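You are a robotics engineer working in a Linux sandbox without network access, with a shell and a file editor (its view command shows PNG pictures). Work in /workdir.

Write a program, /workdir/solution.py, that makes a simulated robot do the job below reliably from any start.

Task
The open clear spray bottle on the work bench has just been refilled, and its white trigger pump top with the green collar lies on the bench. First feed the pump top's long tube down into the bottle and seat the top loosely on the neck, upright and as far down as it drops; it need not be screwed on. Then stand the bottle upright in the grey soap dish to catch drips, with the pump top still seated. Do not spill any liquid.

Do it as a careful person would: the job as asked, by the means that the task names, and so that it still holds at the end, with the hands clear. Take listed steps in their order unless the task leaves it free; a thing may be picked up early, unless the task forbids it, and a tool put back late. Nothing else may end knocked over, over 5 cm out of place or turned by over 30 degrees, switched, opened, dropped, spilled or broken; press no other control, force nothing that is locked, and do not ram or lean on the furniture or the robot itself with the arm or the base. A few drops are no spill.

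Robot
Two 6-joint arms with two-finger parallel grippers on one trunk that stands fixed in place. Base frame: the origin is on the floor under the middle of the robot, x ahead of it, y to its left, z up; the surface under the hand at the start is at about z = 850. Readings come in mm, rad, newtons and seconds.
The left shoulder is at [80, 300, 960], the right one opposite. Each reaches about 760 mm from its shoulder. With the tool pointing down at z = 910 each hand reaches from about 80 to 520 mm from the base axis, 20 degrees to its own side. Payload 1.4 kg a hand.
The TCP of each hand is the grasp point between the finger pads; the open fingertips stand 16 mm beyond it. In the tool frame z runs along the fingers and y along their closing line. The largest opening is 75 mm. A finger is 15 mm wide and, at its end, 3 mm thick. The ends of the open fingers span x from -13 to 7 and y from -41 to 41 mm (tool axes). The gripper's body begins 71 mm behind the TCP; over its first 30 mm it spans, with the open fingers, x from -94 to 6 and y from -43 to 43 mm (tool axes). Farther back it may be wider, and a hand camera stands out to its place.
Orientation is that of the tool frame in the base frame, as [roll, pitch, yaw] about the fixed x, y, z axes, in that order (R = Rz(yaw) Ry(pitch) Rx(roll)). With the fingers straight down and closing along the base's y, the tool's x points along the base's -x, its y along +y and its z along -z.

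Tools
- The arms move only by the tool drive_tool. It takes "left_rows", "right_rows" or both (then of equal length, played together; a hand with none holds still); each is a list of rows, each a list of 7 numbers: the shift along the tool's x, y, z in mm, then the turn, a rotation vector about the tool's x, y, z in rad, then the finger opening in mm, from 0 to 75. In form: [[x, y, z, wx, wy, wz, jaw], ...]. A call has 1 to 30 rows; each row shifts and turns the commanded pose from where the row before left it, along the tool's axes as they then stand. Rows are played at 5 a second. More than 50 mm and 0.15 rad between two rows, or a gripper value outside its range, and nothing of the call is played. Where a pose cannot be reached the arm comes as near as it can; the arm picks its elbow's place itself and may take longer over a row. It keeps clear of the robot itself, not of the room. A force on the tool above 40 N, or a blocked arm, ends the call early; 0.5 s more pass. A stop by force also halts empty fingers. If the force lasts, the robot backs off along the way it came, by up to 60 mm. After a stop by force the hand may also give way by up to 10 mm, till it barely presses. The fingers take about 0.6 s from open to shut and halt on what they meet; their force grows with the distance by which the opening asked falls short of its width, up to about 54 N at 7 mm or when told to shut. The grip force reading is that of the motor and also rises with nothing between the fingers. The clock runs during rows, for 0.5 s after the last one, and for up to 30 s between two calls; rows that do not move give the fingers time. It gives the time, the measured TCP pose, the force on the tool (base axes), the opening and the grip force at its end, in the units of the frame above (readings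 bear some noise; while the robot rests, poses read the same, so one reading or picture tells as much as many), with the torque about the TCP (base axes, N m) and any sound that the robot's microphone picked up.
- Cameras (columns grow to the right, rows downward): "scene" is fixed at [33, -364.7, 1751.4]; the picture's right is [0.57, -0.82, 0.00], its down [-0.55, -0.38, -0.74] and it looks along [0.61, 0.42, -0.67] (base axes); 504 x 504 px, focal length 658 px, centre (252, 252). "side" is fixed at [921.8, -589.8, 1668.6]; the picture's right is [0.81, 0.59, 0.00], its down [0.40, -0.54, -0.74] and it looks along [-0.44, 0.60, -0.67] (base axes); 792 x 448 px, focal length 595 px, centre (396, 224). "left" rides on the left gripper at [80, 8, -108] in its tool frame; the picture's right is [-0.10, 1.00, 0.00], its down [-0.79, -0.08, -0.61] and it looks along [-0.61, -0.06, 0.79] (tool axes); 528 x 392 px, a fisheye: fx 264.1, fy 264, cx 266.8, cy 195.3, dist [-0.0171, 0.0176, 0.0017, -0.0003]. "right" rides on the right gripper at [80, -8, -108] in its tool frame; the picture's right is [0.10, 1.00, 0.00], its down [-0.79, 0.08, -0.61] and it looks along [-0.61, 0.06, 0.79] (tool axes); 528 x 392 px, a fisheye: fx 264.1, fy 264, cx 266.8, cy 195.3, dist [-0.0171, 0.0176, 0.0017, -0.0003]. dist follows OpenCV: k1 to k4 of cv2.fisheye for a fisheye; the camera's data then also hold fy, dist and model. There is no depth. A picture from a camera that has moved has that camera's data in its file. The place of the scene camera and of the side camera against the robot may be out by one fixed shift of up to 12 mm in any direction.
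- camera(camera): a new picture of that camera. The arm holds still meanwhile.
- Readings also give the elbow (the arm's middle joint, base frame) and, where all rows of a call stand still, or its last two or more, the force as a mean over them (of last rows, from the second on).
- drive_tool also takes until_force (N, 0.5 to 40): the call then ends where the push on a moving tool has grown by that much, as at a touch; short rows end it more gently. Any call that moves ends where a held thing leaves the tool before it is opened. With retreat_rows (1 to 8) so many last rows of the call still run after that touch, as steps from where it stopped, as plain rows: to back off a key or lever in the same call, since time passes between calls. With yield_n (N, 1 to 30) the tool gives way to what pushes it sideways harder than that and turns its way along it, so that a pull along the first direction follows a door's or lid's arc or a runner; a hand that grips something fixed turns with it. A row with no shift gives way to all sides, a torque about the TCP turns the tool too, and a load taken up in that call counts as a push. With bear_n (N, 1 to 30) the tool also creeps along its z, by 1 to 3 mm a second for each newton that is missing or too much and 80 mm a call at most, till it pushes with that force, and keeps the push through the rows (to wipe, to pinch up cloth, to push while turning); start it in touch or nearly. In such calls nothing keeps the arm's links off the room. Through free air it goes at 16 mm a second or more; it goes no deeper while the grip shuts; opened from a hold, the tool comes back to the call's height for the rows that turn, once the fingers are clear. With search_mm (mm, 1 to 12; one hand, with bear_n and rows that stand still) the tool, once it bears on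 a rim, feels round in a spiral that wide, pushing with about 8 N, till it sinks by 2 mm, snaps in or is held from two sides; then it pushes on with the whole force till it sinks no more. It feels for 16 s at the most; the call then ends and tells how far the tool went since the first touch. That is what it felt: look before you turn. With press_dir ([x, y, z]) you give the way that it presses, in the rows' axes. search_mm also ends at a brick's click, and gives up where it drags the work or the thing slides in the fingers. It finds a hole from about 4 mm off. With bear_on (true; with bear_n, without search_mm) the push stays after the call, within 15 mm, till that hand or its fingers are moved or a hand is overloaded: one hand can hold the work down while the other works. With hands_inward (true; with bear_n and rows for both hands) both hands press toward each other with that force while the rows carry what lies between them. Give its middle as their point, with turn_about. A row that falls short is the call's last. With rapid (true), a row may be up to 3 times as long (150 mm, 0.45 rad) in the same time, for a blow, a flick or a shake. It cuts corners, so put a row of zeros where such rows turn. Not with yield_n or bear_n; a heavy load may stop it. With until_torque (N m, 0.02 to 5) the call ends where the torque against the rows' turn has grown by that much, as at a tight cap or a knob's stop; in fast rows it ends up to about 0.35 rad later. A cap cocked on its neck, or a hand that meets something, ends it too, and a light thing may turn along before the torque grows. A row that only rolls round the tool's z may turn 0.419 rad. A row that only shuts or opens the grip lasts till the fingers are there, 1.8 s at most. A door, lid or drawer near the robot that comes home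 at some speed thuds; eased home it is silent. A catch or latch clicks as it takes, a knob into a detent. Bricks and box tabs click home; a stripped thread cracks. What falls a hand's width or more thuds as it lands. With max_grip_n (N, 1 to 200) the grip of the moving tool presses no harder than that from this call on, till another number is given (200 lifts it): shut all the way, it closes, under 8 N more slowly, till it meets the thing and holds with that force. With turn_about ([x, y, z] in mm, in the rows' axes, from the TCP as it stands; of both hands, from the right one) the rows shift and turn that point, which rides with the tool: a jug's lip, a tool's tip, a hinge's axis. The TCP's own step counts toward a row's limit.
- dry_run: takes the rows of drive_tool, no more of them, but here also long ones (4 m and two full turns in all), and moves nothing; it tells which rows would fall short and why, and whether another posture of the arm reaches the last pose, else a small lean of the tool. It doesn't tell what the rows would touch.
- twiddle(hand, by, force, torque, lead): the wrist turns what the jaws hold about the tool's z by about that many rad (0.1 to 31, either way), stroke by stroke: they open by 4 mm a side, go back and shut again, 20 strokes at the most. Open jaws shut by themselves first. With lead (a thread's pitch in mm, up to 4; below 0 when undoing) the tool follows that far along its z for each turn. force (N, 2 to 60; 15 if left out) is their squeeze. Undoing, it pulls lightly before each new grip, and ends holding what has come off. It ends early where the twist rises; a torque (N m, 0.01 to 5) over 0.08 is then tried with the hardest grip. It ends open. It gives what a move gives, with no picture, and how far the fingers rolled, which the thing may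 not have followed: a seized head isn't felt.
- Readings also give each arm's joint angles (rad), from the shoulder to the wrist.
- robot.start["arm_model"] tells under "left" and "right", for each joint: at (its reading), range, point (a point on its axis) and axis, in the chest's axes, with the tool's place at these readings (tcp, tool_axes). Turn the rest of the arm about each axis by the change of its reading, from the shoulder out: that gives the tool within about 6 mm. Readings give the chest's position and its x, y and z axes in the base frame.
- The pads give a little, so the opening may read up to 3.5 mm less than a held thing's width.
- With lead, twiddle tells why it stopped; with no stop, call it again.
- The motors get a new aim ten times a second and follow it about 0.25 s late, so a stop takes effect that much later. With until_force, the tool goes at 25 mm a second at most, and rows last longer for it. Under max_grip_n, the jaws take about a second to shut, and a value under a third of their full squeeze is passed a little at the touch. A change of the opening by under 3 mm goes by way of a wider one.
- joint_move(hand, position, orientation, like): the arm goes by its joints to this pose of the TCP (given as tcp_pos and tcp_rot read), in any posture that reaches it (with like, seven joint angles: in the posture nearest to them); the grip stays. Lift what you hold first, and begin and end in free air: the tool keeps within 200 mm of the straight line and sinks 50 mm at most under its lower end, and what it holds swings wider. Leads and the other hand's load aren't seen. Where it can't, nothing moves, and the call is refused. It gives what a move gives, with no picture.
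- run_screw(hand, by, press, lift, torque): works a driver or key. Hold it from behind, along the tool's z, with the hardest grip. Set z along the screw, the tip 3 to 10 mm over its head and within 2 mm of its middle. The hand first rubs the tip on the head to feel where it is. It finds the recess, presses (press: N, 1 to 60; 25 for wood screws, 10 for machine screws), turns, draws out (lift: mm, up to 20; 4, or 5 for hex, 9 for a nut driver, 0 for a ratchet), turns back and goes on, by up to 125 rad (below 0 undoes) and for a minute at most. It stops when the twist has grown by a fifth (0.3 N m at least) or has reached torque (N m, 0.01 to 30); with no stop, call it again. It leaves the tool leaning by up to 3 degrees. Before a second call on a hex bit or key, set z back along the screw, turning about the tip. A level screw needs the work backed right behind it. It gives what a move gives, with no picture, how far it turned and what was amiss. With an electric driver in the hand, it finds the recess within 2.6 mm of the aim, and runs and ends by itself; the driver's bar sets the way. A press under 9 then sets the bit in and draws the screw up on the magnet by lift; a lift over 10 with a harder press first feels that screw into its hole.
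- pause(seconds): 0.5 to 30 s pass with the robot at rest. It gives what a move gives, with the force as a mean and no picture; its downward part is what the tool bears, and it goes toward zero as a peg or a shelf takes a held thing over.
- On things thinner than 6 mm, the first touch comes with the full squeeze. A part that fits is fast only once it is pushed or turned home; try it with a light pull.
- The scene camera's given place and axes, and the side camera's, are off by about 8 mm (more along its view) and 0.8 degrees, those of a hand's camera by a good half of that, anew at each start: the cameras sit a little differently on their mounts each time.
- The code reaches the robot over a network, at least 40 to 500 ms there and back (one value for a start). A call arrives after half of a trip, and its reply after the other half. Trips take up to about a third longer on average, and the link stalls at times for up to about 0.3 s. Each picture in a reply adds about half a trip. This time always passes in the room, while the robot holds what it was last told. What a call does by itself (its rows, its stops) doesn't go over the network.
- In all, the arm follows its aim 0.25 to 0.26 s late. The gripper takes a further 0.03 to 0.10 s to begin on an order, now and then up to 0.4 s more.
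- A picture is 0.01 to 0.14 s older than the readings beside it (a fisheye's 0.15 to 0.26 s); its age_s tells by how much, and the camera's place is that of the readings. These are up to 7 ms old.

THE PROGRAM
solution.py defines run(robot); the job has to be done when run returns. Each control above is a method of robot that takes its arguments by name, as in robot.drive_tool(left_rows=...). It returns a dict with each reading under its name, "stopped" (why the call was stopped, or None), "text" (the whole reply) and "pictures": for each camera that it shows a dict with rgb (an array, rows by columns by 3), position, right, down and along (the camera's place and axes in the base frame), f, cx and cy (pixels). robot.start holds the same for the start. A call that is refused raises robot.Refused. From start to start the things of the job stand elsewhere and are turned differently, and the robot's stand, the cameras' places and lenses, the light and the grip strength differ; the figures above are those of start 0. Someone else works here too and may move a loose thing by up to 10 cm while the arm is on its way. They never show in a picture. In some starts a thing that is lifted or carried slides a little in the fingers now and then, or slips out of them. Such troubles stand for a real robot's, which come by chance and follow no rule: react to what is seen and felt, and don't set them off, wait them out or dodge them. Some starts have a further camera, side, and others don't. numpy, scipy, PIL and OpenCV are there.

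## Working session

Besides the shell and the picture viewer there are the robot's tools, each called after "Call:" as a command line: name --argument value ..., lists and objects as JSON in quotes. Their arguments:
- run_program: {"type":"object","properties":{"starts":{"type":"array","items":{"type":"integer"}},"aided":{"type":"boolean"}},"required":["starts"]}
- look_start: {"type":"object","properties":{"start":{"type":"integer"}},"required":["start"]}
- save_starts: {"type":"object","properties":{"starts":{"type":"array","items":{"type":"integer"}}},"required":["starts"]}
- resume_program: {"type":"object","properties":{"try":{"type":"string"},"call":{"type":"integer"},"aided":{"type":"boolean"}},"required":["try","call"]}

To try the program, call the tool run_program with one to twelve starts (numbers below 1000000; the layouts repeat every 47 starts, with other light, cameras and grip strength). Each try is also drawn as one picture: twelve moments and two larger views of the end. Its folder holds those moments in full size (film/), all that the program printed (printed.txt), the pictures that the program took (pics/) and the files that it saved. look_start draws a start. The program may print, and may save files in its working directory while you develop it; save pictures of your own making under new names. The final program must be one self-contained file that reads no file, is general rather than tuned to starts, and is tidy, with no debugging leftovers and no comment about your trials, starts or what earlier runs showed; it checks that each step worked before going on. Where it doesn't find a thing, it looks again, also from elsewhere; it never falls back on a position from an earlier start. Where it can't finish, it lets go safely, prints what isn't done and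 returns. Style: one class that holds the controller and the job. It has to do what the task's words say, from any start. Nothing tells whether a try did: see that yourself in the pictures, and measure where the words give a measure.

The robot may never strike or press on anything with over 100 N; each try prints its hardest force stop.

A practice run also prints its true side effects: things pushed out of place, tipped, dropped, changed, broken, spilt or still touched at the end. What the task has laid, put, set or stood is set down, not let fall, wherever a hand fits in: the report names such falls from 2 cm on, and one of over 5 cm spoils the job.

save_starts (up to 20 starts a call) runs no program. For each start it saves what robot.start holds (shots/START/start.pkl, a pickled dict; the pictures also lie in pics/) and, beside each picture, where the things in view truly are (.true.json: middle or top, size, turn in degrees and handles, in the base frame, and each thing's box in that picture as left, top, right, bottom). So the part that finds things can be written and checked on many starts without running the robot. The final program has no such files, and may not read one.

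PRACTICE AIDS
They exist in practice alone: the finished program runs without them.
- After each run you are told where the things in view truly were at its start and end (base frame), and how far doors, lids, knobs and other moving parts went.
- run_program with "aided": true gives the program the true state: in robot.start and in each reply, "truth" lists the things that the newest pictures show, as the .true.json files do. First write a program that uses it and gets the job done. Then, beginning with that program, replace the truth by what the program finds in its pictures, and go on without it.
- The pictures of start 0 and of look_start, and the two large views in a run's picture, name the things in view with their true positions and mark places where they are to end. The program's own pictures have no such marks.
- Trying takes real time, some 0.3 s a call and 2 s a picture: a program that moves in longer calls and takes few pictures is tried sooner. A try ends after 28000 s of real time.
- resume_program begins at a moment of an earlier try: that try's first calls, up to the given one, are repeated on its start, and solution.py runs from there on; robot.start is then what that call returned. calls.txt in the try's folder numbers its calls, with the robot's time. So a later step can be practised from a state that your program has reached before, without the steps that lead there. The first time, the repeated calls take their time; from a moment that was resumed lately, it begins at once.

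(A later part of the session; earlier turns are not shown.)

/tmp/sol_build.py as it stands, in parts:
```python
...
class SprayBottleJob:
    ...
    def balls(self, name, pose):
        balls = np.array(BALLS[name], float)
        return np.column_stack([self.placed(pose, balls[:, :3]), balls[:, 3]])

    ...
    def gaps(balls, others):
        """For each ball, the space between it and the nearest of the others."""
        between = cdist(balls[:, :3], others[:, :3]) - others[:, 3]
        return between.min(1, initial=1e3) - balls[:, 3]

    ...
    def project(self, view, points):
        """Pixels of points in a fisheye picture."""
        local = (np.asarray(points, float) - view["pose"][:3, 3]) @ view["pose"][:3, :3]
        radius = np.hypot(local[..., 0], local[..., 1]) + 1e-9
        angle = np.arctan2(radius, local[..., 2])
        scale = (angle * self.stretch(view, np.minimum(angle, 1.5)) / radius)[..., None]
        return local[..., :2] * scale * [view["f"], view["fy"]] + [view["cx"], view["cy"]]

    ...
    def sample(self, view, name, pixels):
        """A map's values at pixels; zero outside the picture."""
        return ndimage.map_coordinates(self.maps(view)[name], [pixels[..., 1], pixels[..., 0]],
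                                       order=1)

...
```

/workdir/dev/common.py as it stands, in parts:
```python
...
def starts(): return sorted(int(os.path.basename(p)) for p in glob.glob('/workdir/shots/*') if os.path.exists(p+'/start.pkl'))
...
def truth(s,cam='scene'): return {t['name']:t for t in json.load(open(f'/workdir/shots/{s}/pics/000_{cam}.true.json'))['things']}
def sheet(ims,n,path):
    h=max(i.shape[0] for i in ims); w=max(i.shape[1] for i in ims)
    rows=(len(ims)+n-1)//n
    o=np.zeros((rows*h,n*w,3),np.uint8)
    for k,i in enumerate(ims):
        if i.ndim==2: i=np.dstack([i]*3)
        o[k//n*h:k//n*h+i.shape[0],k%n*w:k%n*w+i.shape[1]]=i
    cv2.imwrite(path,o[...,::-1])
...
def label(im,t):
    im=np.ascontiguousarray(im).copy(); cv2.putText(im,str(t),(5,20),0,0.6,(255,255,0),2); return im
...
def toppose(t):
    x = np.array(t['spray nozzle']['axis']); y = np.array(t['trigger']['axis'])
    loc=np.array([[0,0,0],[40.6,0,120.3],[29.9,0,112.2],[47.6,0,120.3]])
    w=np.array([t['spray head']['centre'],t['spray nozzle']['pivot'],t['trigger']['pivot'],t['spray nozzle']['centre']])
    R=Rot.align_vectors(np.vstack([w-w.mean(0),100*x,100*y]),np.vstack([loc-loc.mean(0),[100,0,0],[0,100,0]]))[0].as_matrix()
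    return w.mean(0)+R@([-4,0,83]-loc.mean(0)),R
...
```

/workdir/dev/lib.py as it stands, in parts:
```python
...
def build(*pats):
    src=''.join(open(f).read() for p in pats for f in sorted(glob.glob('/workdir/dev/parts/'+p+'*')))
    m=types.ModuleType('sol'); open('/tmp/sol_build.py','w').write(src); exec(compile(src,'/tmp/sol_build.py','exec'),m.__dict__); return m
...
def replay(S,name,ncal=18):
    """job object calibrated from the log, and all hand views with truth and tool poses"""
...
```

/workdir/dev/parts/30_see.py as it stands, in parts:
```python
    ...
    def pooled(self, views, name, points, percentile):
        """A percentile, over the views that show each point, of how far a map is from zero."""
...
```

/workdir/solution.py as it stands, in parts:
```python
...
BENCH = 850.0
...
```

```bash
cd /workdir/dev; cat parts/30_see.py; cat lib.py; cat t8.py; cat devwrap.py
```

```text
    # -------------------------------------------------------------- perception

    @staticmethod
    def surface(part):
        """A grid of points and normals on a part."""
        rings = np.array(RINGS[part], float)
        lids = rings[[0, -1]] * [1, 0.7, 0.7, 1, 1]
        rings = np.vstack([lids[:part != "neck"], rings, lids[1:1 + (part not in ("body", "tube"))]])
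        run = np.r_[0, np.cumsum(np.ceil(np.hypot(*np.diff(rings[:, :2], axis=0).T) / 1.5))]
        height, length, width, square, shift = (
            np.interp(np.arange(run[-1] + 1), run, values)[:, None] for values in rings.T)
        angle = np.linspace(0, 2 * np.pi, 17 if part == "tube" else 81)
        radius = (abs(np.cos(angle)) ** square + abs(np.sin(angle)) ** square) ** (-1 / square)
        points = np.stack([shift + length * radius * np.cos(angle),
                           width * radius * np.sin(angle), height + 0 * angle], axis=-1)
        normals = np.cross(np.gradient(points, axis=1), np.gradient(points, axis=0))
        grid = np.stack([points, normals / norm(normals, axis=-1, keepdims=True)], 2)
        return grid[..., ::-1] if part in ("head", "nozzle") else grid

    def maps(self, view):
        """Colour evidence. Bottle, tube and dish are all a little bluer than bench and walls."""
        if "maps" not in view:
            unblocked = self.unblocked[view["hand"]] > 0
            colour = cv2.GaussianBlur(np.float32(view["rgb"]), (0, 0), 0.8)
            colour /= np.median(colour[unblocked], axis=0)
            red, green, blue = np.log(colour + 0.2).transpose(2, 0, 1)
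            tint = blue - (red + green) / 2
            greenness = np.minimum(green - red, 2.5 * (green - blue))
            greenish = np.clip((greenness - 0.1) / 0.15, 0, 1) * (tint > -0.05)
            spot = cv2.dilate(greenish, np.ones((7, 7)))
            ridge = cv2.morphologyEx(tint, cv2.MORPH_TOPHAT, np.ones((13, 13))) * (1 - spot)
            dark = np.uint8((colour.max(2) < 0.35) & (greenness < 0.1) & (tint < 0.06))
            view["maps"] = {
                "tint": tint, "green": greenness / 5, "greenish": greenish, "spot": spot,
                "free": np.float32(unblocked & (cv2.dilate(dark, np.ones((3, 3))) == 0)),
                "pale": np.clip(tint / 0.03, 0, 1),
                "bluish": np.clip((tint - 0.02) / 0.03, 0, 1) * (tint < 0.45),
                "blue": np.clip((tint - 0.13) / 0.05, 0, 1) * (tint < 0.45),
                "thin": cv2.dilate(np.clip((ridge - 0.02) / 0.02, 0, 1), np.ones((5, 5)))}
        return view["maps"]

    def sample(self, view, name, pixels):
        """A map's values at pixels; zero outside the picture."""
        return ndimage.map_coordinates(self.maps(view)[name], [pixels[..., 1], pixels[..., 0]],
                                       order=1)

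    def rate(self, probes, views, places, turns):
        """How well the colours at a thing's probes fit, for many places or many turns."""
        rating = 0
        for points, name, weight in PROBES[probes]:
            points = np.asarray(points, float) @ np.swapaxes(turns, -1, -2) + places[..., None, :]
            hits, seen = 0, 0
            for view in views:
                pixels = self.project(view, points)
                free = self.sample(view, "free", pixels)
                hits, seen = hits + free * self.sample(view, name, pixels), seen + free
            rating += weight * hits.mean(-1) / np.maximum(seen.mean(-1), 2)
        return rating

    def outline(self, part, view, pose):
        """Points on a part's silhouette in a picture: in its own axes, as pixels, and inward."""
        grid = self.surfaces[part]
        eye = self.placed(inv(pose), view["pose"][:3, 3])
        facing = ((eye - grid[:, :, 0]) * grid[:, :, 1]).sum(-1)
        found = []
        for cells, values in ((grid, facing), (grid.swapaxes(0, 1), facing.T)):
            flips = values[:-1] * values[1:] < 0
            before, after = values[:-1][flips, None, None], values[1:][flips, None, None]
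            found.append((cells[:-1][flips] * after - cells[1:][flips] * before) / (after - before))
        points, normals = np.concatenate(found).swapaxes(0, 1)
        pixels = self.project(view, self.placed(pose, points))
        inward = self.project(view, self.placed(pose, points - 0.1 * normals)) - pixels
        inward /= norm(inward, axis=1, keepdims=True)
        _, keep = np.unique((pixels - 2 * inward) // 3 @ [1, 4096], return_index=True)
        return points[keep], pixels[keep], inward[keep]

    def edge_profiles(self, part, view, pixels, inward, offsets):
        """From 0 to 1, how clearly the part's colour begins at each offset from its outline."""
        where = pixels[:, None] + inward[:, None] * offsets[:, None]
        name = "green" if part in GREEN_PARTS else "tint"
        rise = np.gradient(self.sample(view, name, where), offsets, axis=1)
        strength = np.maximum(rise, 0) / np.hypot(ndimage.maximum_filter1d(rise, 9), 0.008)
        if part in GREEN_PARTS:
            where = where + 3 * inward[:, None]
        free = self.sample(view, "free", where)
        return strength * free, free

    def fit(self, thing, views, start, spread, sway=(1.5, 1.5, 2)):
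        """The pose near start at which a thing's outline best follows the colour edges.

        spread is the doubt about start (mm along the base's axes, degrees about its own) and
        sway that about each camera's place. Returns the pose and its match, from 0 to 1.
        """
        scale = np.vstack([spread[:3], np.radians(spread[3:])] + [sway] * len(views))
        guess, pose = np.zeros(scale.shape), start
        for reach in (45, 15, 6):
            offsets = np.arange(-reach, reach + 0.1, 0.5)
            profiles, slopes, owners = [], [], []
            for index, view in enumerate(views, 2):
                seen = self.shifted(pose, guess[index] * scale[index])
                for part in PARTS[thing]:
                    points, pixels, inward = self.outline(part, view, seen)
                    nudged = self.project(view, self.placed(seen, points) + np.eye(3)[:, None] / 10)
                    slope = np.zeros((len(points),) + scale.shape)
                    slope[:, 0] = slope[:, index] = 10 * ((nudged - pixels) * inward).sum(2).T
                    slope[:, 1] = np.cross(points, slope[:, 0] @ seen[:3, :3])
                    slopes.append((slope * scale).reshape(-1, scale.size))
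                    profiles.append(self.edge_profiles(part, view, pixels, inward, offsets))
                    owners += [part] * len(points)
            (strength, free), slope = np.concatenate(profiles, axis=1), np.concatenate(slopes)
            step = self.best_step(strength, offsets, slope, guess.ravel(), reach / 45)
            guess += step.reshape(-1, 3)
            shift, turn = step[:6].reshape(2, 3) * scale[:2]
            pose = self.shifted(pose @ self.frame(turn=turn), shift)
        near = np.abs(offsets - (slope @ step)[:, None]) < 0.8
        strength, free, owners = (strength * near).max(1), (free * near).max(1), np.array(owners)
        matches = [strength[owners == part].sum() / (free[owners == part].sum() + 3)
                   for part in PARTS[thing]]
        weights = [min(free[owners == part].sum(), 40) + 5 for part in PARTS[thing]]
        return pose, np.average(matches, weights=weights * np.array([1, 1, 0.2, 0.2][:len(matches)]))

    def best_step(self, strength, offsets, slope, guess, doubt):
        """The step that lays most outline points on edges: a narrowing search, then a polish."""
        useful = strength.max(1) > 0.1
        strength, slope, step = strength[useful] ** 2, slope[useful], np.zeros(len(guess))
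        if len(slope) < 5:
            return step
        doubt = np.eye(len(step)) * doubt**2
        for _ in range(10):
            steps = self.random.multivariate_normal(step, doubt, 300, method="cholesky")
            shifts = steps @ slope.T
            width = max(np.median(shifts.std(0)) / 2, 0.5)
            table = ndimage.gaussian_filter1d(strength, 2 * width) * np.hypot(1, width)
            table[:, [0, -1]] = 0
            cells = np.clip(2 * (shifts - offsets[0]) + 0.5, 0, len(offsets) - 1).astype(int)
            merit = table[np.arange(len(table)), cells].sum(1) - ((guess + steps) ** 2).sum(1)
            best = steps[np.argsort(merit)[-40:]]
            doubt = 0.8 * (best - step).T @ (best - step) / 40 + 0.1 * doubt
            step = best.mean(0)
        for width in (2.5, 2, 1.5, 1.5, 1.2, 1.2):
            pull = strength ** 2 * np.exp(-0.5 * ((offsets - (slope @ step)[:, None]) / width) ** 2)
            mass = pull.sum(1) + 1e-9
            weighted = slope.T * mass / (mass + 1)
            step = np.linalg.solve(weighted @ slope + 2 * np.eye(len(step)),
                                   weighted @ (pull @ offsets / mass) - 2 * guess)
        return step

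    def first_guesses(self, thing, views, place):
        """Poses from which to fit a thing that seems to be at a place."""
        if thing != "top":
            return self.shifted(self.turned("z", np.arange(0, 180, 45)), place)
        nearby = place + np.mgrid[-8:9:2, -8:9:2, -8:9:2].reshape(3, -1).T
        place = nearby[self.rate("top", views, nearby, np.eye(3)).argsort()[-40:]].mean(0)
        turns = Rotation.random(16000, self.random).as_matrix()
        turns = turns[place[2] + TUBE_TIP * turns[:, 2, 2] > BENCH - 12]
        rating, guesses = self.rate("tube", views, place, turns), []
        for _ in range(2):
            turn = turns[rating.argmax()]
            rating[turns[:, :, 2] @ turn[:, 2] > 0.98] = 0
            rolled = turn @ self.turned("z", np.arange(0, 360, 10))[:, :3, :3]
            fitness = ndimage.uniform_filter1d(self.rate("head", views, place, rolled), 3, mode="wrap")
            guesses.append(self.frame(place, self.turn_of(rolled[fitness.argmax()])))
        return guesses

    def search(self, thing, views, low, high):
        """Poses and matches for the likeliest places of a thing between two corners."""
        places = np.mgrid[tuple(slice(a, b + 1, 9.0) for a, b in zip(low, high))].reshape(3, -1).T
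        if thing == "top":
            green = sum(self.sample(view, "spot", self.project(view, places)) for view in views)
            places = places[green.argsort()[-8000:]]
        rating, found = self.rate(thing, views, places, np.eye(3)), []
        for _ in range(4):
            if rating.max() < 0.3 or any(match > CLEAR_MATCH for _, match in found):
                break
            place = places[rating.argmax()]
            rating[norm(places - place, axis=1) < 45] = 0
            found += [self.fit(thing, views, guess, SPREAD[thing])
                      for guess in self.first_guesses(thing, views, place)]
        return found

    def note(self, thing, found):
        """Adopt the best of some poses and matches, if it is good enough."""
        pose, match = max(found, key=lambda entry: entry[1], default=(None, 0))
        if match > FAIR_MATCH:
            self.where[thing] = pose
            if thing == self.held:
                self.hold = inv(self.pose(self.holder)) @ pose
        return match > FAIR_MATCH

    def locate(self, thing, views, low=(230, -650, BENCH), high=(900, 550, BENCH)):
        """Find a loose thing where it was last seen, or else between two corners."""
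        found = []
        if thing in self.where:
            found.append(self.fit(thing, views, self.where[thing], SPREAD[thing]))
        if not found or found[0][1] < CLEAR_MATCH:
            found += self.search(thing, views, low, high)
        return self.note(thing, found)

    def track(self, thing, views, spread, **options):
        """Measure a thing that should be about where it was."""
        return self.note(thing, [self.fit(thing, views, self.where[thing], spread, **options)])

    def check_hold(self, views, **options):
        """Measure how the held thing now sits between the fingers, where it may slide or pivot."""
        thing, tool = self.held, self.pose(self.holder)
        spread = (5, 5, 5, 3, 3, 3) if thing == "top" else (8, 8, 6, 2.5, 2.5, 4)
        found = []
        for pivot in (0, 12, -12, 25, -25, 40, -40, 55, -55, 70, -70, 85, -85):
            if self.gap(self.holder) > 15 and not any(match > CLEAR_MATCH for _, match in found):
                start = tool @ self.turned("y", pivot) @ self.hold
                found.append(self.fit(thing, views, start, spread, **options))
        if not self.note(thing, found):
            raise RuntimeError(f"the {thing} is no longer seen in the fingers")

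    def pooled(self, views, name, points, percentile):
        """A percentile, over the views that show each point, of how far a map is from zero."""
        pixels = [self.project(view, points) for view in views]
        free = np.array([self.sample(view, "free", at) > 0.99 for view, at in zip(views, pixels)])
        values = np.abs([self.sample(view, name, at) for view, at in zip(views, pixels)])
        values = np.sort(np.where(free, values, np.inf), axis=0)
        rank = (free.sum(0) * percentile // 100)[None]
        return np.where(free.sum(0) >= 4, np.take_along_axis(values, rank, 0)[0], 0)

    def find_bench_edge(self, views):
        """The bench's plain colour ends where the cabinet and the floor show."""
        points = np.moveaxis(np.mgrid[200:640:5.0, -400:400:10.0, BENCH:BENCH + 1], 0, -1)[:, :, 0]
        coloured = ((self.pooled(views, "tint", points, 50) > 0.025)
                    | (self.pooled(views, "green", points, 50) > 0.005))
        self.bench_edge = points[coloured.mean(1) > 0.65, 0, 0].max(initial=200) + 5

    def map_clutter(self, views):
        """Whatever else stands on the bench: the places that look coloured from all sides."""
        places = np.mgrid[self.bench_edge + 60:900:25, -650:551:25, BENCH + 12:BENCH + 240:25]
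        places = places.reshape(3, -1).T
        places = places[self.pooled(views, "tint", places, 0) > 0.02]
        clutter = np.column_stack([places, np.full(len(places), 18)])
        for thing, pose in self.where.items():
            clutter = clutter[self.gaps(clutter, self.balls(thing, pose)) > SHADOW[thing]]
        self.clutter = clutter
from common import *
import types
def build(*pats):
    src=''.join(open(f).read() for p in pats for f in sorted(glob.glob('/workdir/dev/parts/'+p+'*')))
    m=types.ModuleType('sol'); open('/tmp/sol_build.py','w').write(src); exec(compile(src,'/tmp/sol_build.py','exec'),m.__dict__); return m
class Fake:
    def __init__(s,start): s.start=start
    class Refused(Exception): pass
def replay(S,name,ncal=18):
    """job object calibrated from the log, and all hand views with truth and tool poses"""
    L=runlog(name); f=Fake(L[0][2]); j=S.SprayBottleJob(f); V=[]; t={a['name']:a for a in L[0][2].get('truth') or []}
    for i,(n,k,o) in enumerate(L):
        if 'right_tcp_pos' in o: j.reading=o
        fresh={a['name']:a for a in o.get('truth') or []}; t={**t,**fresh}
        if n=='camera' and k['camera'] in('left','right'):
            f.camera=lambda camera,o=o:o
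            v=j.look(k['camera']); v.update(i=i,t=t,fresh=fresh,reading=j.reading); V.append(v)
    c=f'/tmp/cal_{name}.pkl'
    if not os.path.exists(c):
        j.calibrate(V[:ncal]); pickle.dump((j.joint_error,j.base_error,j.mount_error,j.unblocked,[v['pose'] for v in V[:ncal]]),open(c,'wb'))
    j.joint_error,j.base_error,j.mount_error,j.unblocked,P=pickle.load(open(c,'rb'))
    for n,v in enumerate(V):
        v['pose']=P[n] if n<len(P) else j.camera_pose(v); j.reading=v['reading']; v['tools']={h:j.pose(h) for h in('left','right')}
    return j,V
def tpose(t,name):
    a=t[name]; T=np.eye(4); T[:3,:3]=Rot.from_euler('z',a['yaw'],True).as_matrix(); T[:3,3]=a['centre'][:2]+[a['foot_top_z'][0]]; return T
def ttop(t):
    p,R=toppose(t); T=np.eye(4); T[:3,:3]=R; T[:3,3]=p+R@[4,0,-3.5]; return T
def rect(v,T,ax,ar,br,s,grid=10,off=(0,0,0)):
    return rectify(v,T[:3,3]+T[:3,:3]@off,T[:3,ax[0]],T[:3,ax[1]],ar,br,s,v['pose'][:3,:3],v['pose'][:3,3],grid)
def draw(j,v,items,s=1):
    im=cv2.resize(v['rgb'],None,fx=s,fy=s,interpolation=cv2.INTER_CUBIC)
    for parts,T in items:
        if T is None: continue
        for p in parts:
            for u in j.outline(p,v,T)[1]: cv2.circle(im,tuple(np.int32((u+.5)*s)),0 if s<2 else 1,(255,0,0),-1)
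    return np.ascontiguousarray(im[::-1,::-1])
def err(j,T,G,sym=False):
    if T is None: return None
    d=T[:3,3]-G[:3,3]; r=np.degrees(j.turn_of(np.linalg.inv(G)@T))
    if sym: r=np.array([0,0,(j.heading_of(T[:3,0])-j.heading_of(G[:3,0])+90)%180-90])
    return ' '.join('%5.1f'%x for x in np.r_[d,r[2:] if sym else r])
def tr(t): return {'bottle':tpose(t,'spray bottle'),'dish':tpose(t,'soap dish'),'top':ttop(t)}
from lib import *
import time
S=build('1','2','3'); ims=[]
for name in ['007_start41','007_start88']+['006_start%d'%s for s in (0,7,19,27,8,18,41,45)]:
    j,V=replay(S,name); W=[v for v in V if v['i'] in ((3,4,24,25,27,28) if name[2]=='7' else (3,4,22,23,31,32))]
    G=tr(W[-1]['t']); it=[]; o=name
    for th in ('bottle','dish','top'):
        t=time.time(); F=j.search(th,W,(250,-600,850+15*(th=='top')),(900,550,850+80*(th=='top'))); j.note(th,F); T,q=max(F,key=lambda e:e[1]); it.append((S.PARTS[th],T))
        o+=' | %s %.2f %s %.1fs'%(th,q,err(j,T,G[th],th!='top'),time.time()-t)
    j.find_bench_edge(V[:18]); j.map_clutter(W)
    print(o,j.bench_edge,len(j.clutter)); 
    im=np.zeros((350,600,3),np.uint8)
    for b in sorted(j.obstacles().tolist(),key=lambda b:b[2]): cv2.circle(im,(int((550-b[1])/2),int((900-b[0])/2)),int(b[3]/2),(255,int(b[2]-850),0) if b[3]==18 else (0,int(b[2]-850),255),-1)
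    im[:,0]=im[0]=255; ims.append(cv2.resize(im,None,fx=.66,fy=.66))
sheet(ims,5,'a.png')


import pickle as _pickle, sys as _sys, traceback as _tb
np.set_printoptions(suppress=True, linewidth=200, precision=1)
class Proxy:
    def __init__(s, r):
        s._r = r; s.start = r.start; s.Refused = r.Refused; s.log = [('start', {}, r.start)]; s.t = {}; s._up(r.start); s.f = open('dbg.txt', 'w')
    def _up(s, o):
        s.t.update({a['name']: a for a in o.get('truth') or []})
    def note(s, *a): print(len(s.log) - 1, *a, file=s.f, flush=True)
    def __getattr__(s, n):
        def f(**k):
            o = getattr(s._r, n)(**k); s.log.append((n, k, o)); s._up(o)
            ex = [l for l in o['text'].split('\n') if not l.startswith(('left_', 'right_', 'chest', 'clock', 'right joints', 'left joints', 'taken'))]
            if ex or o.get('stopped'): s.note('   !!', o.get('stopped'), ex)
            return o
        return f
    def top(s):
        t = s.t; x = np.array(t['spray nozzle']['axis']); y = np.array(t['trigger']['axis'])
        loc = np.array([[0, 0, 0], [40.6, 0, 120.3], [29.9, 0, 112.2], [47.6, 0, 120.3]])
        w = np.array([t['spray head']['centre'], t['spray nozzle']['pivot'], t['trigger']['pivot'], t['spray nozzle']['centre']])
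        R = Rotation.align_vectors(np.vstack([w - w.mean(0), 100 * x, 100 * y]), np.vstack([loc - loc.mean(0), [100, 0, 0], [0, 100, 0]]))[0]
        return SprayBottleJob.frame(w.mean(0) + R.apply([-4, 0, 83] - loc.mean(0)), R.as_rotvec())
    def save(s): _pickle.dump(s.log, open('log.pkl', 'wb'))
def run(robot):
    r = Proxy(robot)
    try: main(r)
    except Exception: r.note(_tb.format_exc()); raise
    finally: r.save()
```

```bash
cd /workdir/dev; cat common.py; ls; ls ../runs; ls ../shots | wc -l
```

```text
import pickle, json, glob, os, numpy as np, cv2
def starts(): return sorted(int(os.path.basename(p)) for p in glob.glob('/workdir/shots/*') if os.path.exists(p+'/start.pkl'))
def load(s): return pickle.load(open(f'/workdir/shots/{s}/start.pkl','rb'))
def truth(s,cam='scene'): return {t['name']:t for t in json.load(open(f'/workdir/shots/{s}/pics/000_{cam}.true.json'))['things']}
def sheet(ims,n,path):
    h=max(i.shape[0] for i in ims); w=max(i.shape[1] for i in ims)
    rows=(len(ims)+n-1)//n
    o=np.zeros((rows*h,n*w,3),np.uint8)
    for k,i in enumerate(ims):
        if i.ndim==2: i=np.dstack([i]*3)
        o[k//n*h:k//n*h+i.shape[0],k%n*w:k%n*w+i.shape[1]]=i
    cv2.imwrite(path,o[...,::-1])
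def runlog(name):
    p=glob.glob(f'/workdir/runs/{name}*/log.pkl'); return pickle.load(open(sorted(p)[-1],'rb'))
def pics(log): return [(i,c,p) for i,(n,k,o) in enumerate(log) for c,p in o.get('pictures',{}).items()]
def label(im,t):
    im=np.ascontiguousarray(im).copy(); cv2.putText(im,str(t),(5,20),0,0.6,(255,255,0),2); return im
from scipy.spatial.transform import Rotation as Rot
from scipy.optimize import least_squares
def camR(p): 
    return Rot.from_matrix(np.array([p['right'],p['down'],p['along']]).T).as_matrix()
def proj(p,X,R=None,t=None):
    R=camR(p) if R is None else R; t=p['position'] if t is None else t
    c=(np.asarray(X,float)-t)@R
    if 'dist' in p:
        r=np.hypot(c[...,0],c[...,1])+1e-9; th=np.arctan2(r,c[...,2]); k=p['dist']
        d=th*(1+k[0]*th**2+k[1]*th**4+k[2]*th**6+k[3]*th**8)/r
    else: d=1/c[...,2]
    return np.stack([p['cx']+p['f']*d*c[...,0],p['cy']+p.get('fy',p['f'])*d*c[...,1]],-1)
def rectify(p,o,a,b,ar,br,s,R=None,t=None,grid=10):
    A,B=np.meshgrid(np.arange(ar[0],ar[1],1/s),np.arange(br[1],br[0],-1/s))
    u=proj(p,np.asarray(o)+A[...,None]*np.asarray(a)+B[...,None]*np.asarray(b),R,t).astype(np.float32)
    im=cv2.remap(p['rgb'],u[...,0],u[...,1],cv2.INTER_CUBIC)
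    if grid:
        for x in range(int(np.ceil(ar[0]/grid))*grid,ar[1],grid):
            cv2.putText(im,str(x),(int((x-ar[0])*s)-8,10),0,0.3,(255,0,0))
            for y in range(int(np.ceil(br[0]/grid))*grid,br[1],grid):
                cv2.circle(im,(int((x-ar[0])*s),int((br[1]-y)*s)),1,(255,0,0),-1)
        for y in range(int(np.ceil(br[0]/grid))*grid,br[1],grid): cv2.putText(im,str(y),(0,int((br[1]-y)*s)+3),0,0.3,(255,0,0))
    return im
def fk(m,q,full=False):
    R=np.eye(3); t=np.zeros(3); ax=[];pt=[]
    for j in (0,1,3,4,5,6):
        a=np.array(m['axis'][j]); a/=np.linalg.norm(a); p=np.array(m['point'][j])+[0,0,960]
        ax.append(R@a); pt.append(R@p+t)
        Rj=Rot.from_rotvec(a*(q[j]-m['at'][j])).as_matrix()
        t=t+R@(p-Rj@p); R=R@Rj
    P=R@(np.array(m['tcp'])+[0,0,960])+t; RR=R@np.array(m['tool_axes']).T
    return (P,RR,np.array(ax),np.array(pt)) if full else (P,RR)
def toppose(t):
    x = np.array(t['spray nozzle']['axis']); y = np.array(t['trigger']['axis'])
    loc=np.array([[0,0,0],[40.6,0,120.3],[29.9,0,112.2],[47.6,0,120.3]])
    w=np.array([t['spray head']['centre'],t['spray nozzle']['pivot'],t['trigger']['pivot'],t['spray nozzle']['centre']])
    R=Rot.align_vectors(np.vstack([w-w.mean(0),100*x,100*y]),np.vstack([loc-loc.mean(0),[100,0,0],[0,100,0]]))[0].as_matrix()
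    return w.mean(0)+R@([-4,0,83]-loc.mean(0)),R
def tcp(o,h): return np.array(o[h+'_tcp_pos']),Rot.from_euler('xyz',o[h+'_tcp_rot']).as_matrix()
np.set_printoptions(suppress=True,linewidth=200,precision=2)
a.png
b.png
base.py
calib.py
common.py
devwrap.py
e1.py
e2.py
e3.py
e4.py
lib.py
o1.txt
old
parts
shapefit.py
t1.py
t2.py
t3.py
t4.py
t5.py
t6.py
t7.py
t8.py
t9.py
004_start0
005_start0
005_start17
005_start19
005_start7
006_start0
006_start18
006_start19
006_start27
006_start41
006_start45
006_start7
006_start8
007_start41
007_start88
54
```

```bash
cd /workdir/dev; cat e4.py; cat > t10.py <<'E'
from common import *
seen=set()
for s in starts():
    if s%47 in seen: continue
    seen.add(s%47); t=truth(s)
    try:
        p,R=toppose(t)
    except Exception as e: print(s,'no top',list(t)); continue
    b,d=t['spray bottle'],t.get('soap dish')
    print(s,'top',(p+R@[4,0,-3.5]).round(),'hd %.0f'%np.degrees(np.arctan2(-R[1,2],-R[0,2])),'bot',np.round(b['centre'][:2]),round(b['yaw']),'dish',np.round(d['centre'][:2]) if d else None,round(d['yaw']) if d else None)
print({k:(v['centre'],v.get('size')) for k,v in truth(0).items()})
E
python3 t10.py
```

```text
def main(r):
    j = SprayBottleJob(r); F = j.frame; inv = np.linalg.inv
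    def go(h, T): j.drive({h: j.arc(h, j.joints(h, j.command[h]), j.joints_for(h, T))}); r.note('go', h, j.slack(h, T), j.apart(j.pose(h), T))
    j.drive({h: j.line(j.command[h], j.shifted(j.command[h], (-40, 0, 100)), 40, .1) for h in SIDE}, rest=0)
    V = sum([j.look_with_both(l) for l in CALIBRATION_LOOKS], [])
    r.note('cal', j.calibrate(V), {h: np.degrees(j.joint_error[h]) for h in SIDE})
    B = np.array(r.t['spray bottle']['centre']); B[2] = BENCH; D = np.array(r.t['soap dish']['centre'])
    for hd, pt in ((-45, 50), (5, 50)):
        go('left', j.aimed(D, hd, pt + 10) @ F((-50, 0, -90))); j.look('left')
    for hd, pt, back, z in ((-65, 25, 140, 120), (-25, 25, 140, 120)):
        go('left', j.aimed(B + z * UP, hd, pt) @ F((0, 0, -back))); j.look('left')
    go('left', j.mirrored_look('left', CALIBRATION_LOOKS[-1]))
    top = r.top(); G = top @ F(turn=(0, np.pi / 2, 0)) @ F((0, 0, 8))
    go('right', G @ F((0, 0, -80))); j.look('right')
    j.settle('right', G); r.note('grasp', j.apart(j.pose('right'), G)); j.look('right')
    j.set_jaw('right', 0); j.slide('right', G @ F((0, 0, -70))); j.look('right')
    r.note('in hand', (inv(j.pose('right')) @ r.top())[:3].ravel())
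    hd = j.bearing('right', B)
    go('right', j.aimed((380, -300, 1250), hd, 30, 40))
    go('right', j.aimed((400, -250, 1335), hd, 0))
    j.settle('right', j.aimed(B + 485 * UP, hd + 10, 0))
    go('left', j.eye_pose('left', B + 215 * UP - 200 * np.array([np.cos(-1.1), np.sin(-1.1), 0]), -63, 12)); j.look('left'); j.look('right')
    held = inv(j.pose('right')) @ r.top(); r.note('in hand', held[:3].ravel())
    def at(z, dx=0, dy=0): return F(B + z * UP, (0, 0, np.radians(hd + 10))) @ F((dx, dy, 0)) @ inv(held)
    def rep(n): b = r.t['spray bottle']; r.note(n, 'top', r.top()[:3, 3] - B, r.top()[:3, 2] * 57, 'tool', (j.pose('right') @ held)[:3, 3] - B, 'bottle', b['centre'] - B, b['tilt'], 'F', j.reading['right_force'])
    for z, dx in ((466, -5), (440, -4), (350, -1), (280, 0), (255, 0)):
        j.settle('right', at(z, dx), 1.0); rep(z); j.look('left'); j.look('right')
    for dx, dy in ((0, 0), (2, 0), (-2, 0), (0, 2), (0, -2), (4, 0), (0, -4), (0, 0)):
        B = np.array(r.t['spray bottle']['centre']); B[2] = BENCH
        j.settle('right', at(255, dx, dy), 0.7, tries=6); rep(('above', dx, dy))
        for z in (249, 243, 236, 230, 226):
            j.slide('right', at(z, dx, dy), 4); rep(z)
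            if (j.pose('right') @ held)[2, 3] - BENCH > z + 8: break
        j.look('left'); j.look('right')
    j.set_jaw('right', 50); rep('open'); j.look('left'); j.look('right')
    j.slide('right', j.pose('right') @ F((0, 0, -90))); rep('back'); j.set_jaw('right', 75); j.look('left'); j.look('right')
    go('right', j.mirrored_look('right', CALIBRATION_LOOKS[-1]))
    G = j.aimed(B + 180 * UP, -55, 10) @ F((0, 0, 5))
    go('left', G @ F((0, 0, -80))); j.look('left'); j.settle('left', G); j.look('left'); j.set_jaw('left', 0); rep('grip'); r.note(j.gap('left'))
    j.slide('left', j.shifted(G, 40 * UP), 8); rep('lift'); r.note(j.pose('left')[:3, 3] - G[:3, 3]); j.look('left'); j.look('right')
    P = j.aimed([D[0], D[1], BENCH + 220], -55, 10) @ F((0, 0, 5))
    j.settle('left', P); B = np.array([D[0], D[1], BENCH]); rep('over'); j.look('left'); j.look('right')
    for z in (20, 28, 31, 34, 37):
        j.slide('left', j.shifted(P, -z * UP), 5); rep('down'); r.note(j.pose('left')[:3, 3] - P[:3, 3], j.reading['left_force'])
    j.set_jaw('left', 75); rep('open'); j.slide('left', j.pose('left') @ F((0, 0, -120))); rep('back'); j.look('left'); j.look('right')
0 top [ 511. -283.  898.] hd 89 bot [ 735. -159.] -121 dish [735.   2.] 143
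1 top [ 441. -233.  898.] hd 89 bot [ 642. -220.] -152 dish [664.  85.] -161
2 top [ 436. -233.  898.] hd 89 bot [ 649. -130.] 81 dish [606.  39.] -76
3 top [ 486. -133.  898.] hd 89 bot [625. -91.] -170 dish [633.  68.] -22
5 top [ 514. -233.  898.] hd 89 bot [ 591. -196.] -71 dish [570.  83.] 108
6 top [ 498. -134.  898.] hd 89 bot [ 584. -107.] -132 dish [625. 131.] -9
7 top [ 548. -241.  898.] hd 89 bot [ 699. -133.] 120 dish [661.  36.] 8
8 top [ 498. -175.  898.] hd 89 bot [ 610. -149.] 160 dish [596. 113.] -94
9 top [ 462. -133.  898.] hd 89 bot [ 677. -113.] -21 dish [580.  87.] 143
10 no top ['spray head', 'spray bottle', 'soap dish', 'trigger', 'middle bench drawer', 'scouring sponge', 'measuring jug', 'bar of soap', 'nail brush', 'oil vial', 'vial cap']
11 top [ 495. -233.  898.] hd 89 bot [ 749. -145.] -168 dish [567. 117.] 152
12 top [ 548. -124.  898.] hd 89 bot [ 736. -121.] 79 dish [747. 166.] -82
13 no top ['spray head', 'spray bottle', 'soap dish', 'spray nozzle', 'left bench drawer', 'scouring sponge', 'middle bench drawer']
14 no top ['spray head', 'spray bottle', 'soap dish', 'trigger', 'left bench drawer', 'middle bench drawer', 'scouring sponge', 'measuring jug']
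16 top [ 498. -315.  898.] hd 89 bot [ 593. -274.] 61 dish [551.   1.] -61
17 top [ 509. -233.  898.] hd 89 bot [723. -72.] 42 dish [713. 130.] 155
18 top [ 448. -128.  898.] hd 89 bot [ 636. -122.] 17 dish [508. 174.] 50
19 top [ 548. -181.  898.] hd 89 bot [716. -68.] -57 dish [691.  99.] -98
20 top [ 498. -190.  898.] hd 89 bot [592. -38.] 161 dish [595. 123.] -35
21 top [ 426. -233.  898.] hd 89 bot [671. -75.] -174 dish [567. 103.] 146
22 top [ 550. -233.  898.] hd 89 bot [ 630. -109.] -64 dish [694. 128.] 106
23 no top ['spray head', 'spray bottle', 'soap dish', 'trigger', 'left bench drawer', 'middle bench drawer', 'measuring jug', 'scouring sponge', 'bottle brush', 'right bench drawer']
24 top [ 548. -226.  898.] hd 89 bot [642. -28.] 65 dish [642. 159.] -49
25 no top ['spray head', 'spray bottle', 'soap dish', 'trigger', 'left bench drawer', 'middle bench drawer', 'scouring sponge']
26 top [ 477. -233.  898.] hd 89 bot [ 597. -120.] 156 dish [607.  95.] -76
27 top [476. -86. 868.] hd 63 bot [ 532. -254.] 29 dish [595.  87.] 103
28 top [ 470. -133.  898.] hd 89 bot [694.   3.] 140 dish [574. 189.] 55
29 no top ['spray head', 'spray bottle', 'soap dish', 'trigger', 'left bench drawer', 'measuring jug', 'middle bench drawer', 'scouring sponge']
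31 top [ 498. -193.  898.] hd 89 bot [746. -58.] 168 dish [643. 204.] -4
32 top [ 461. -133.  898.] hd 89 bot [701. -36.] 11 dish [723. 104.] 50
33 top [ 498. -202.  898.] hd 89 bot [ 703. -180.] -14 dish [642. 192.] -9
34 top [ 457. -133.  898.] hd 89 bot [546. -99.] -47 dish [713.  55.] 112
35 top [ 448. -135.  898.] hd 89 bot [679. -86.] -13 dish [648. 169.] -1
36 top [ 498. -181.  898.] hd 89 bot [ 572. -137.] 64 dish [700. 113.] 85
37 top [ 498. -192.  898.] hd 89 bot [ 718. -122.] -165 dish [686.  74.] 147
38 top [ 423. -283.  898.] hd 89 bot [ 674. -128.] -50 dish [502.  97.] 131
39 no top ['spray head', 'spray bottle', 'soap dish', 'trigger', 'left bench drawer', 'middle bench drawer', 'scouring sponge', 'measuring jug', 'bar of soap', 'right bench drawer']
40 top [ 548. -178.  898.] hd 89 bot [690. -29.] 158 dish [625. 111.] -76
41 top [ 448. -272.  898.] hd 89 bot [ 531. -138.] -69 dish [587. 108.] -78
42 top [ 498. -209.  898.] hd 89 bot [589. -29.] -131 dish [630. 128.] 51
43 top [ 490. -183.  898.] hd 89 bot [621. -15.] -165 dish [691. 114.] -160
45 no top ['spray head', 'spray bottle', 'soap dish', 'trigger', 'left bench drawer', 'scouring sponge', 'middle bench drawer', 'bar of soap', 'nail brush']
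46 top [ 448. -188.  898.] hd 89 bot [ 633. -156.] 55 dish [640.  79.] -155
{'spray head': ([512.0, -205.0, 883.0], [81.0, 34.0, 275.0]), 'spray bottle': ([735.0, -159.0, 969.0], [95.0, 53.0, 238.0]), 'soap dish': ([735.0, 2.0, 862.0], [125.0, 90.0, 24.0]), 'trigger': ([511.0, -298.0, 868.0], None), 'spray nozzle': ([511.0, -332.0, 859.0], None), 'middle bench drawer': ([571.0, -270.0, 712.0], None), 'left bench drawer': ([571.0, 257.0, 712.0], None), 'scouring sponge': ([700.0, 300.0, 865.0], None), 'measuring jug': ([754.0, -520.0, 922.0], [173.0, 120.0, 145.0])}
```

View /workdir/start0/pics/000_scene.png

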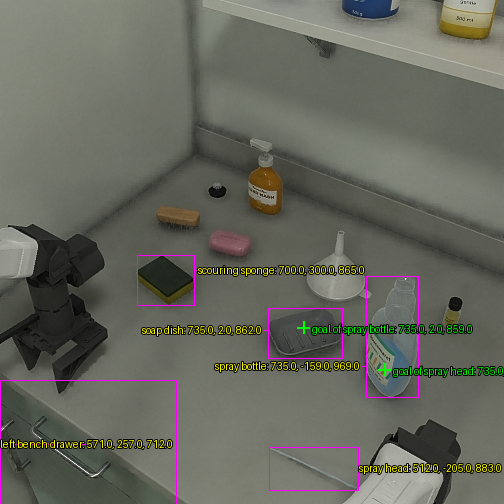

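```bash
cd /workdir/dev; cat > t11.py <<'E'
from lib import *
S=build('1','2','3'); ims=[]
for name in ['007_start41','007_start88']+['006_start%d'%s for s in (0,7,19,27,8,18,41,45)]:
    j,V=replay(S,name); W=V[:18]
    P=np.moveaxis(np.mgrid[640:100:-4.0,500:-500:-4.0,850:851],0,-1)[:,:,0]
    C=[]
    for v in W:
        u=j.project(v,P).astype(np.float32); f=j.sample(v,'free',u)>.99
        c=cv2.GaussianBlur(np.float32(v['rgb']),(0,0),.8); c/=np.median(c[j.unblocked[v['hand']]>0],axis=0)
        c=cv2.remap(c,u,None,1); c[~f]=np.nan; C.append(c)
    import warnings; warnings.simplefilter('ignore')
    m=np.nanmedian(C,axis=0); g=m.mean(2,keepdims=True); ims.append(label(np.uint8(np.clip(np.nan_to_num(g+(m-g)*5)*128,0,255)),name[4:]))
sheet(ims,4,'a.png')
E
python3 t11.py
```

```text
(no output)
```

View /workdir/dev/a.png

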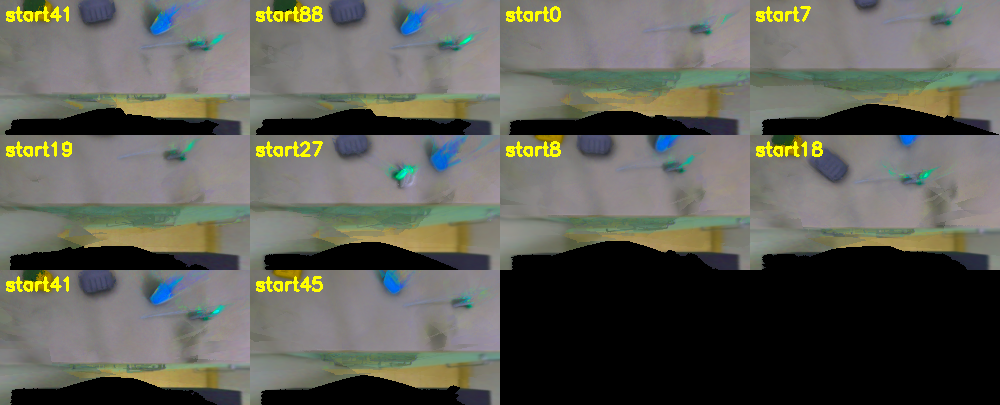

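```bash
cd /workdir/dev; python3 - <<'E'
p='parts/30_see.py'; s=open(p).read()
i=s.index('    def pooled(')
s=s[:i]+'''    def pooled(self, views, name, points):
        """A map's values at points, view by view, masked where a view does not show them."""
        pixels = [self.project(view, points) for view in views]
        return np.ma.array([self.sample(view, name, at) for view, at in zip(views, pixels)],
                           mask=[self.sample(view, "free", at) < 0.99
                                 for view, at in zip(views, pixels)])

    def find_bench_edge(self, views):
        """The bench begins where the green of the cabinet under it ends."""
        points = np.moveaxis(np.mgrid[200:640:5.0, -400:300:10.0, BENCH:BENCH + 1], 0, -1)[:, :, 0]
        green = np.ma.median(self.pooled(views, "green", points), axis=(0, 2))
        self.bench_edge = points[(green[:-4] - green[4:]).argmax() + 2, 0, 0]

    def map_clutter(self, views):
        """Whatever else stands on the bench: columns that look coloured from all sides."""
        places = np.mgrid[self.bench_edge + 60:900:25, -650:551:25, BENCH + 12:BENCH + 240:25]
        places = np.moveaxis(places, 0, -1)
        tint = abs(self.pooled(views, "tint", places))
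        solid = (tint.count(0) >= 4) & (tint.min(0).filled(0) > 0.02)
        places = places[np.logical_and.accumulate(solid, axis=2)]
        clutter = np.column_stack([places, np.full(len(places), 18)])
        for thing, pose in self.where.items():
            clutter = clutter[self.gaps(clutter, self.balls(thing, pose)) > SHADOW[thing]]
        self.clutter = clutter
'''
open(p,'w').write(s)
E
python3 t8.py | awk '{print $1, $(NF-1), $NF}'
```

```text
007_start41 270.0 219
007_start88 270.0 232
006_start0 360.0 188
006_start7 360.0 234
006_start19 360.0 345
006_start27 360.0 167
006_start8 315.0 315
006_start18 270.0 484
006_start41 270.0 182
006_start45 315.0 216
```

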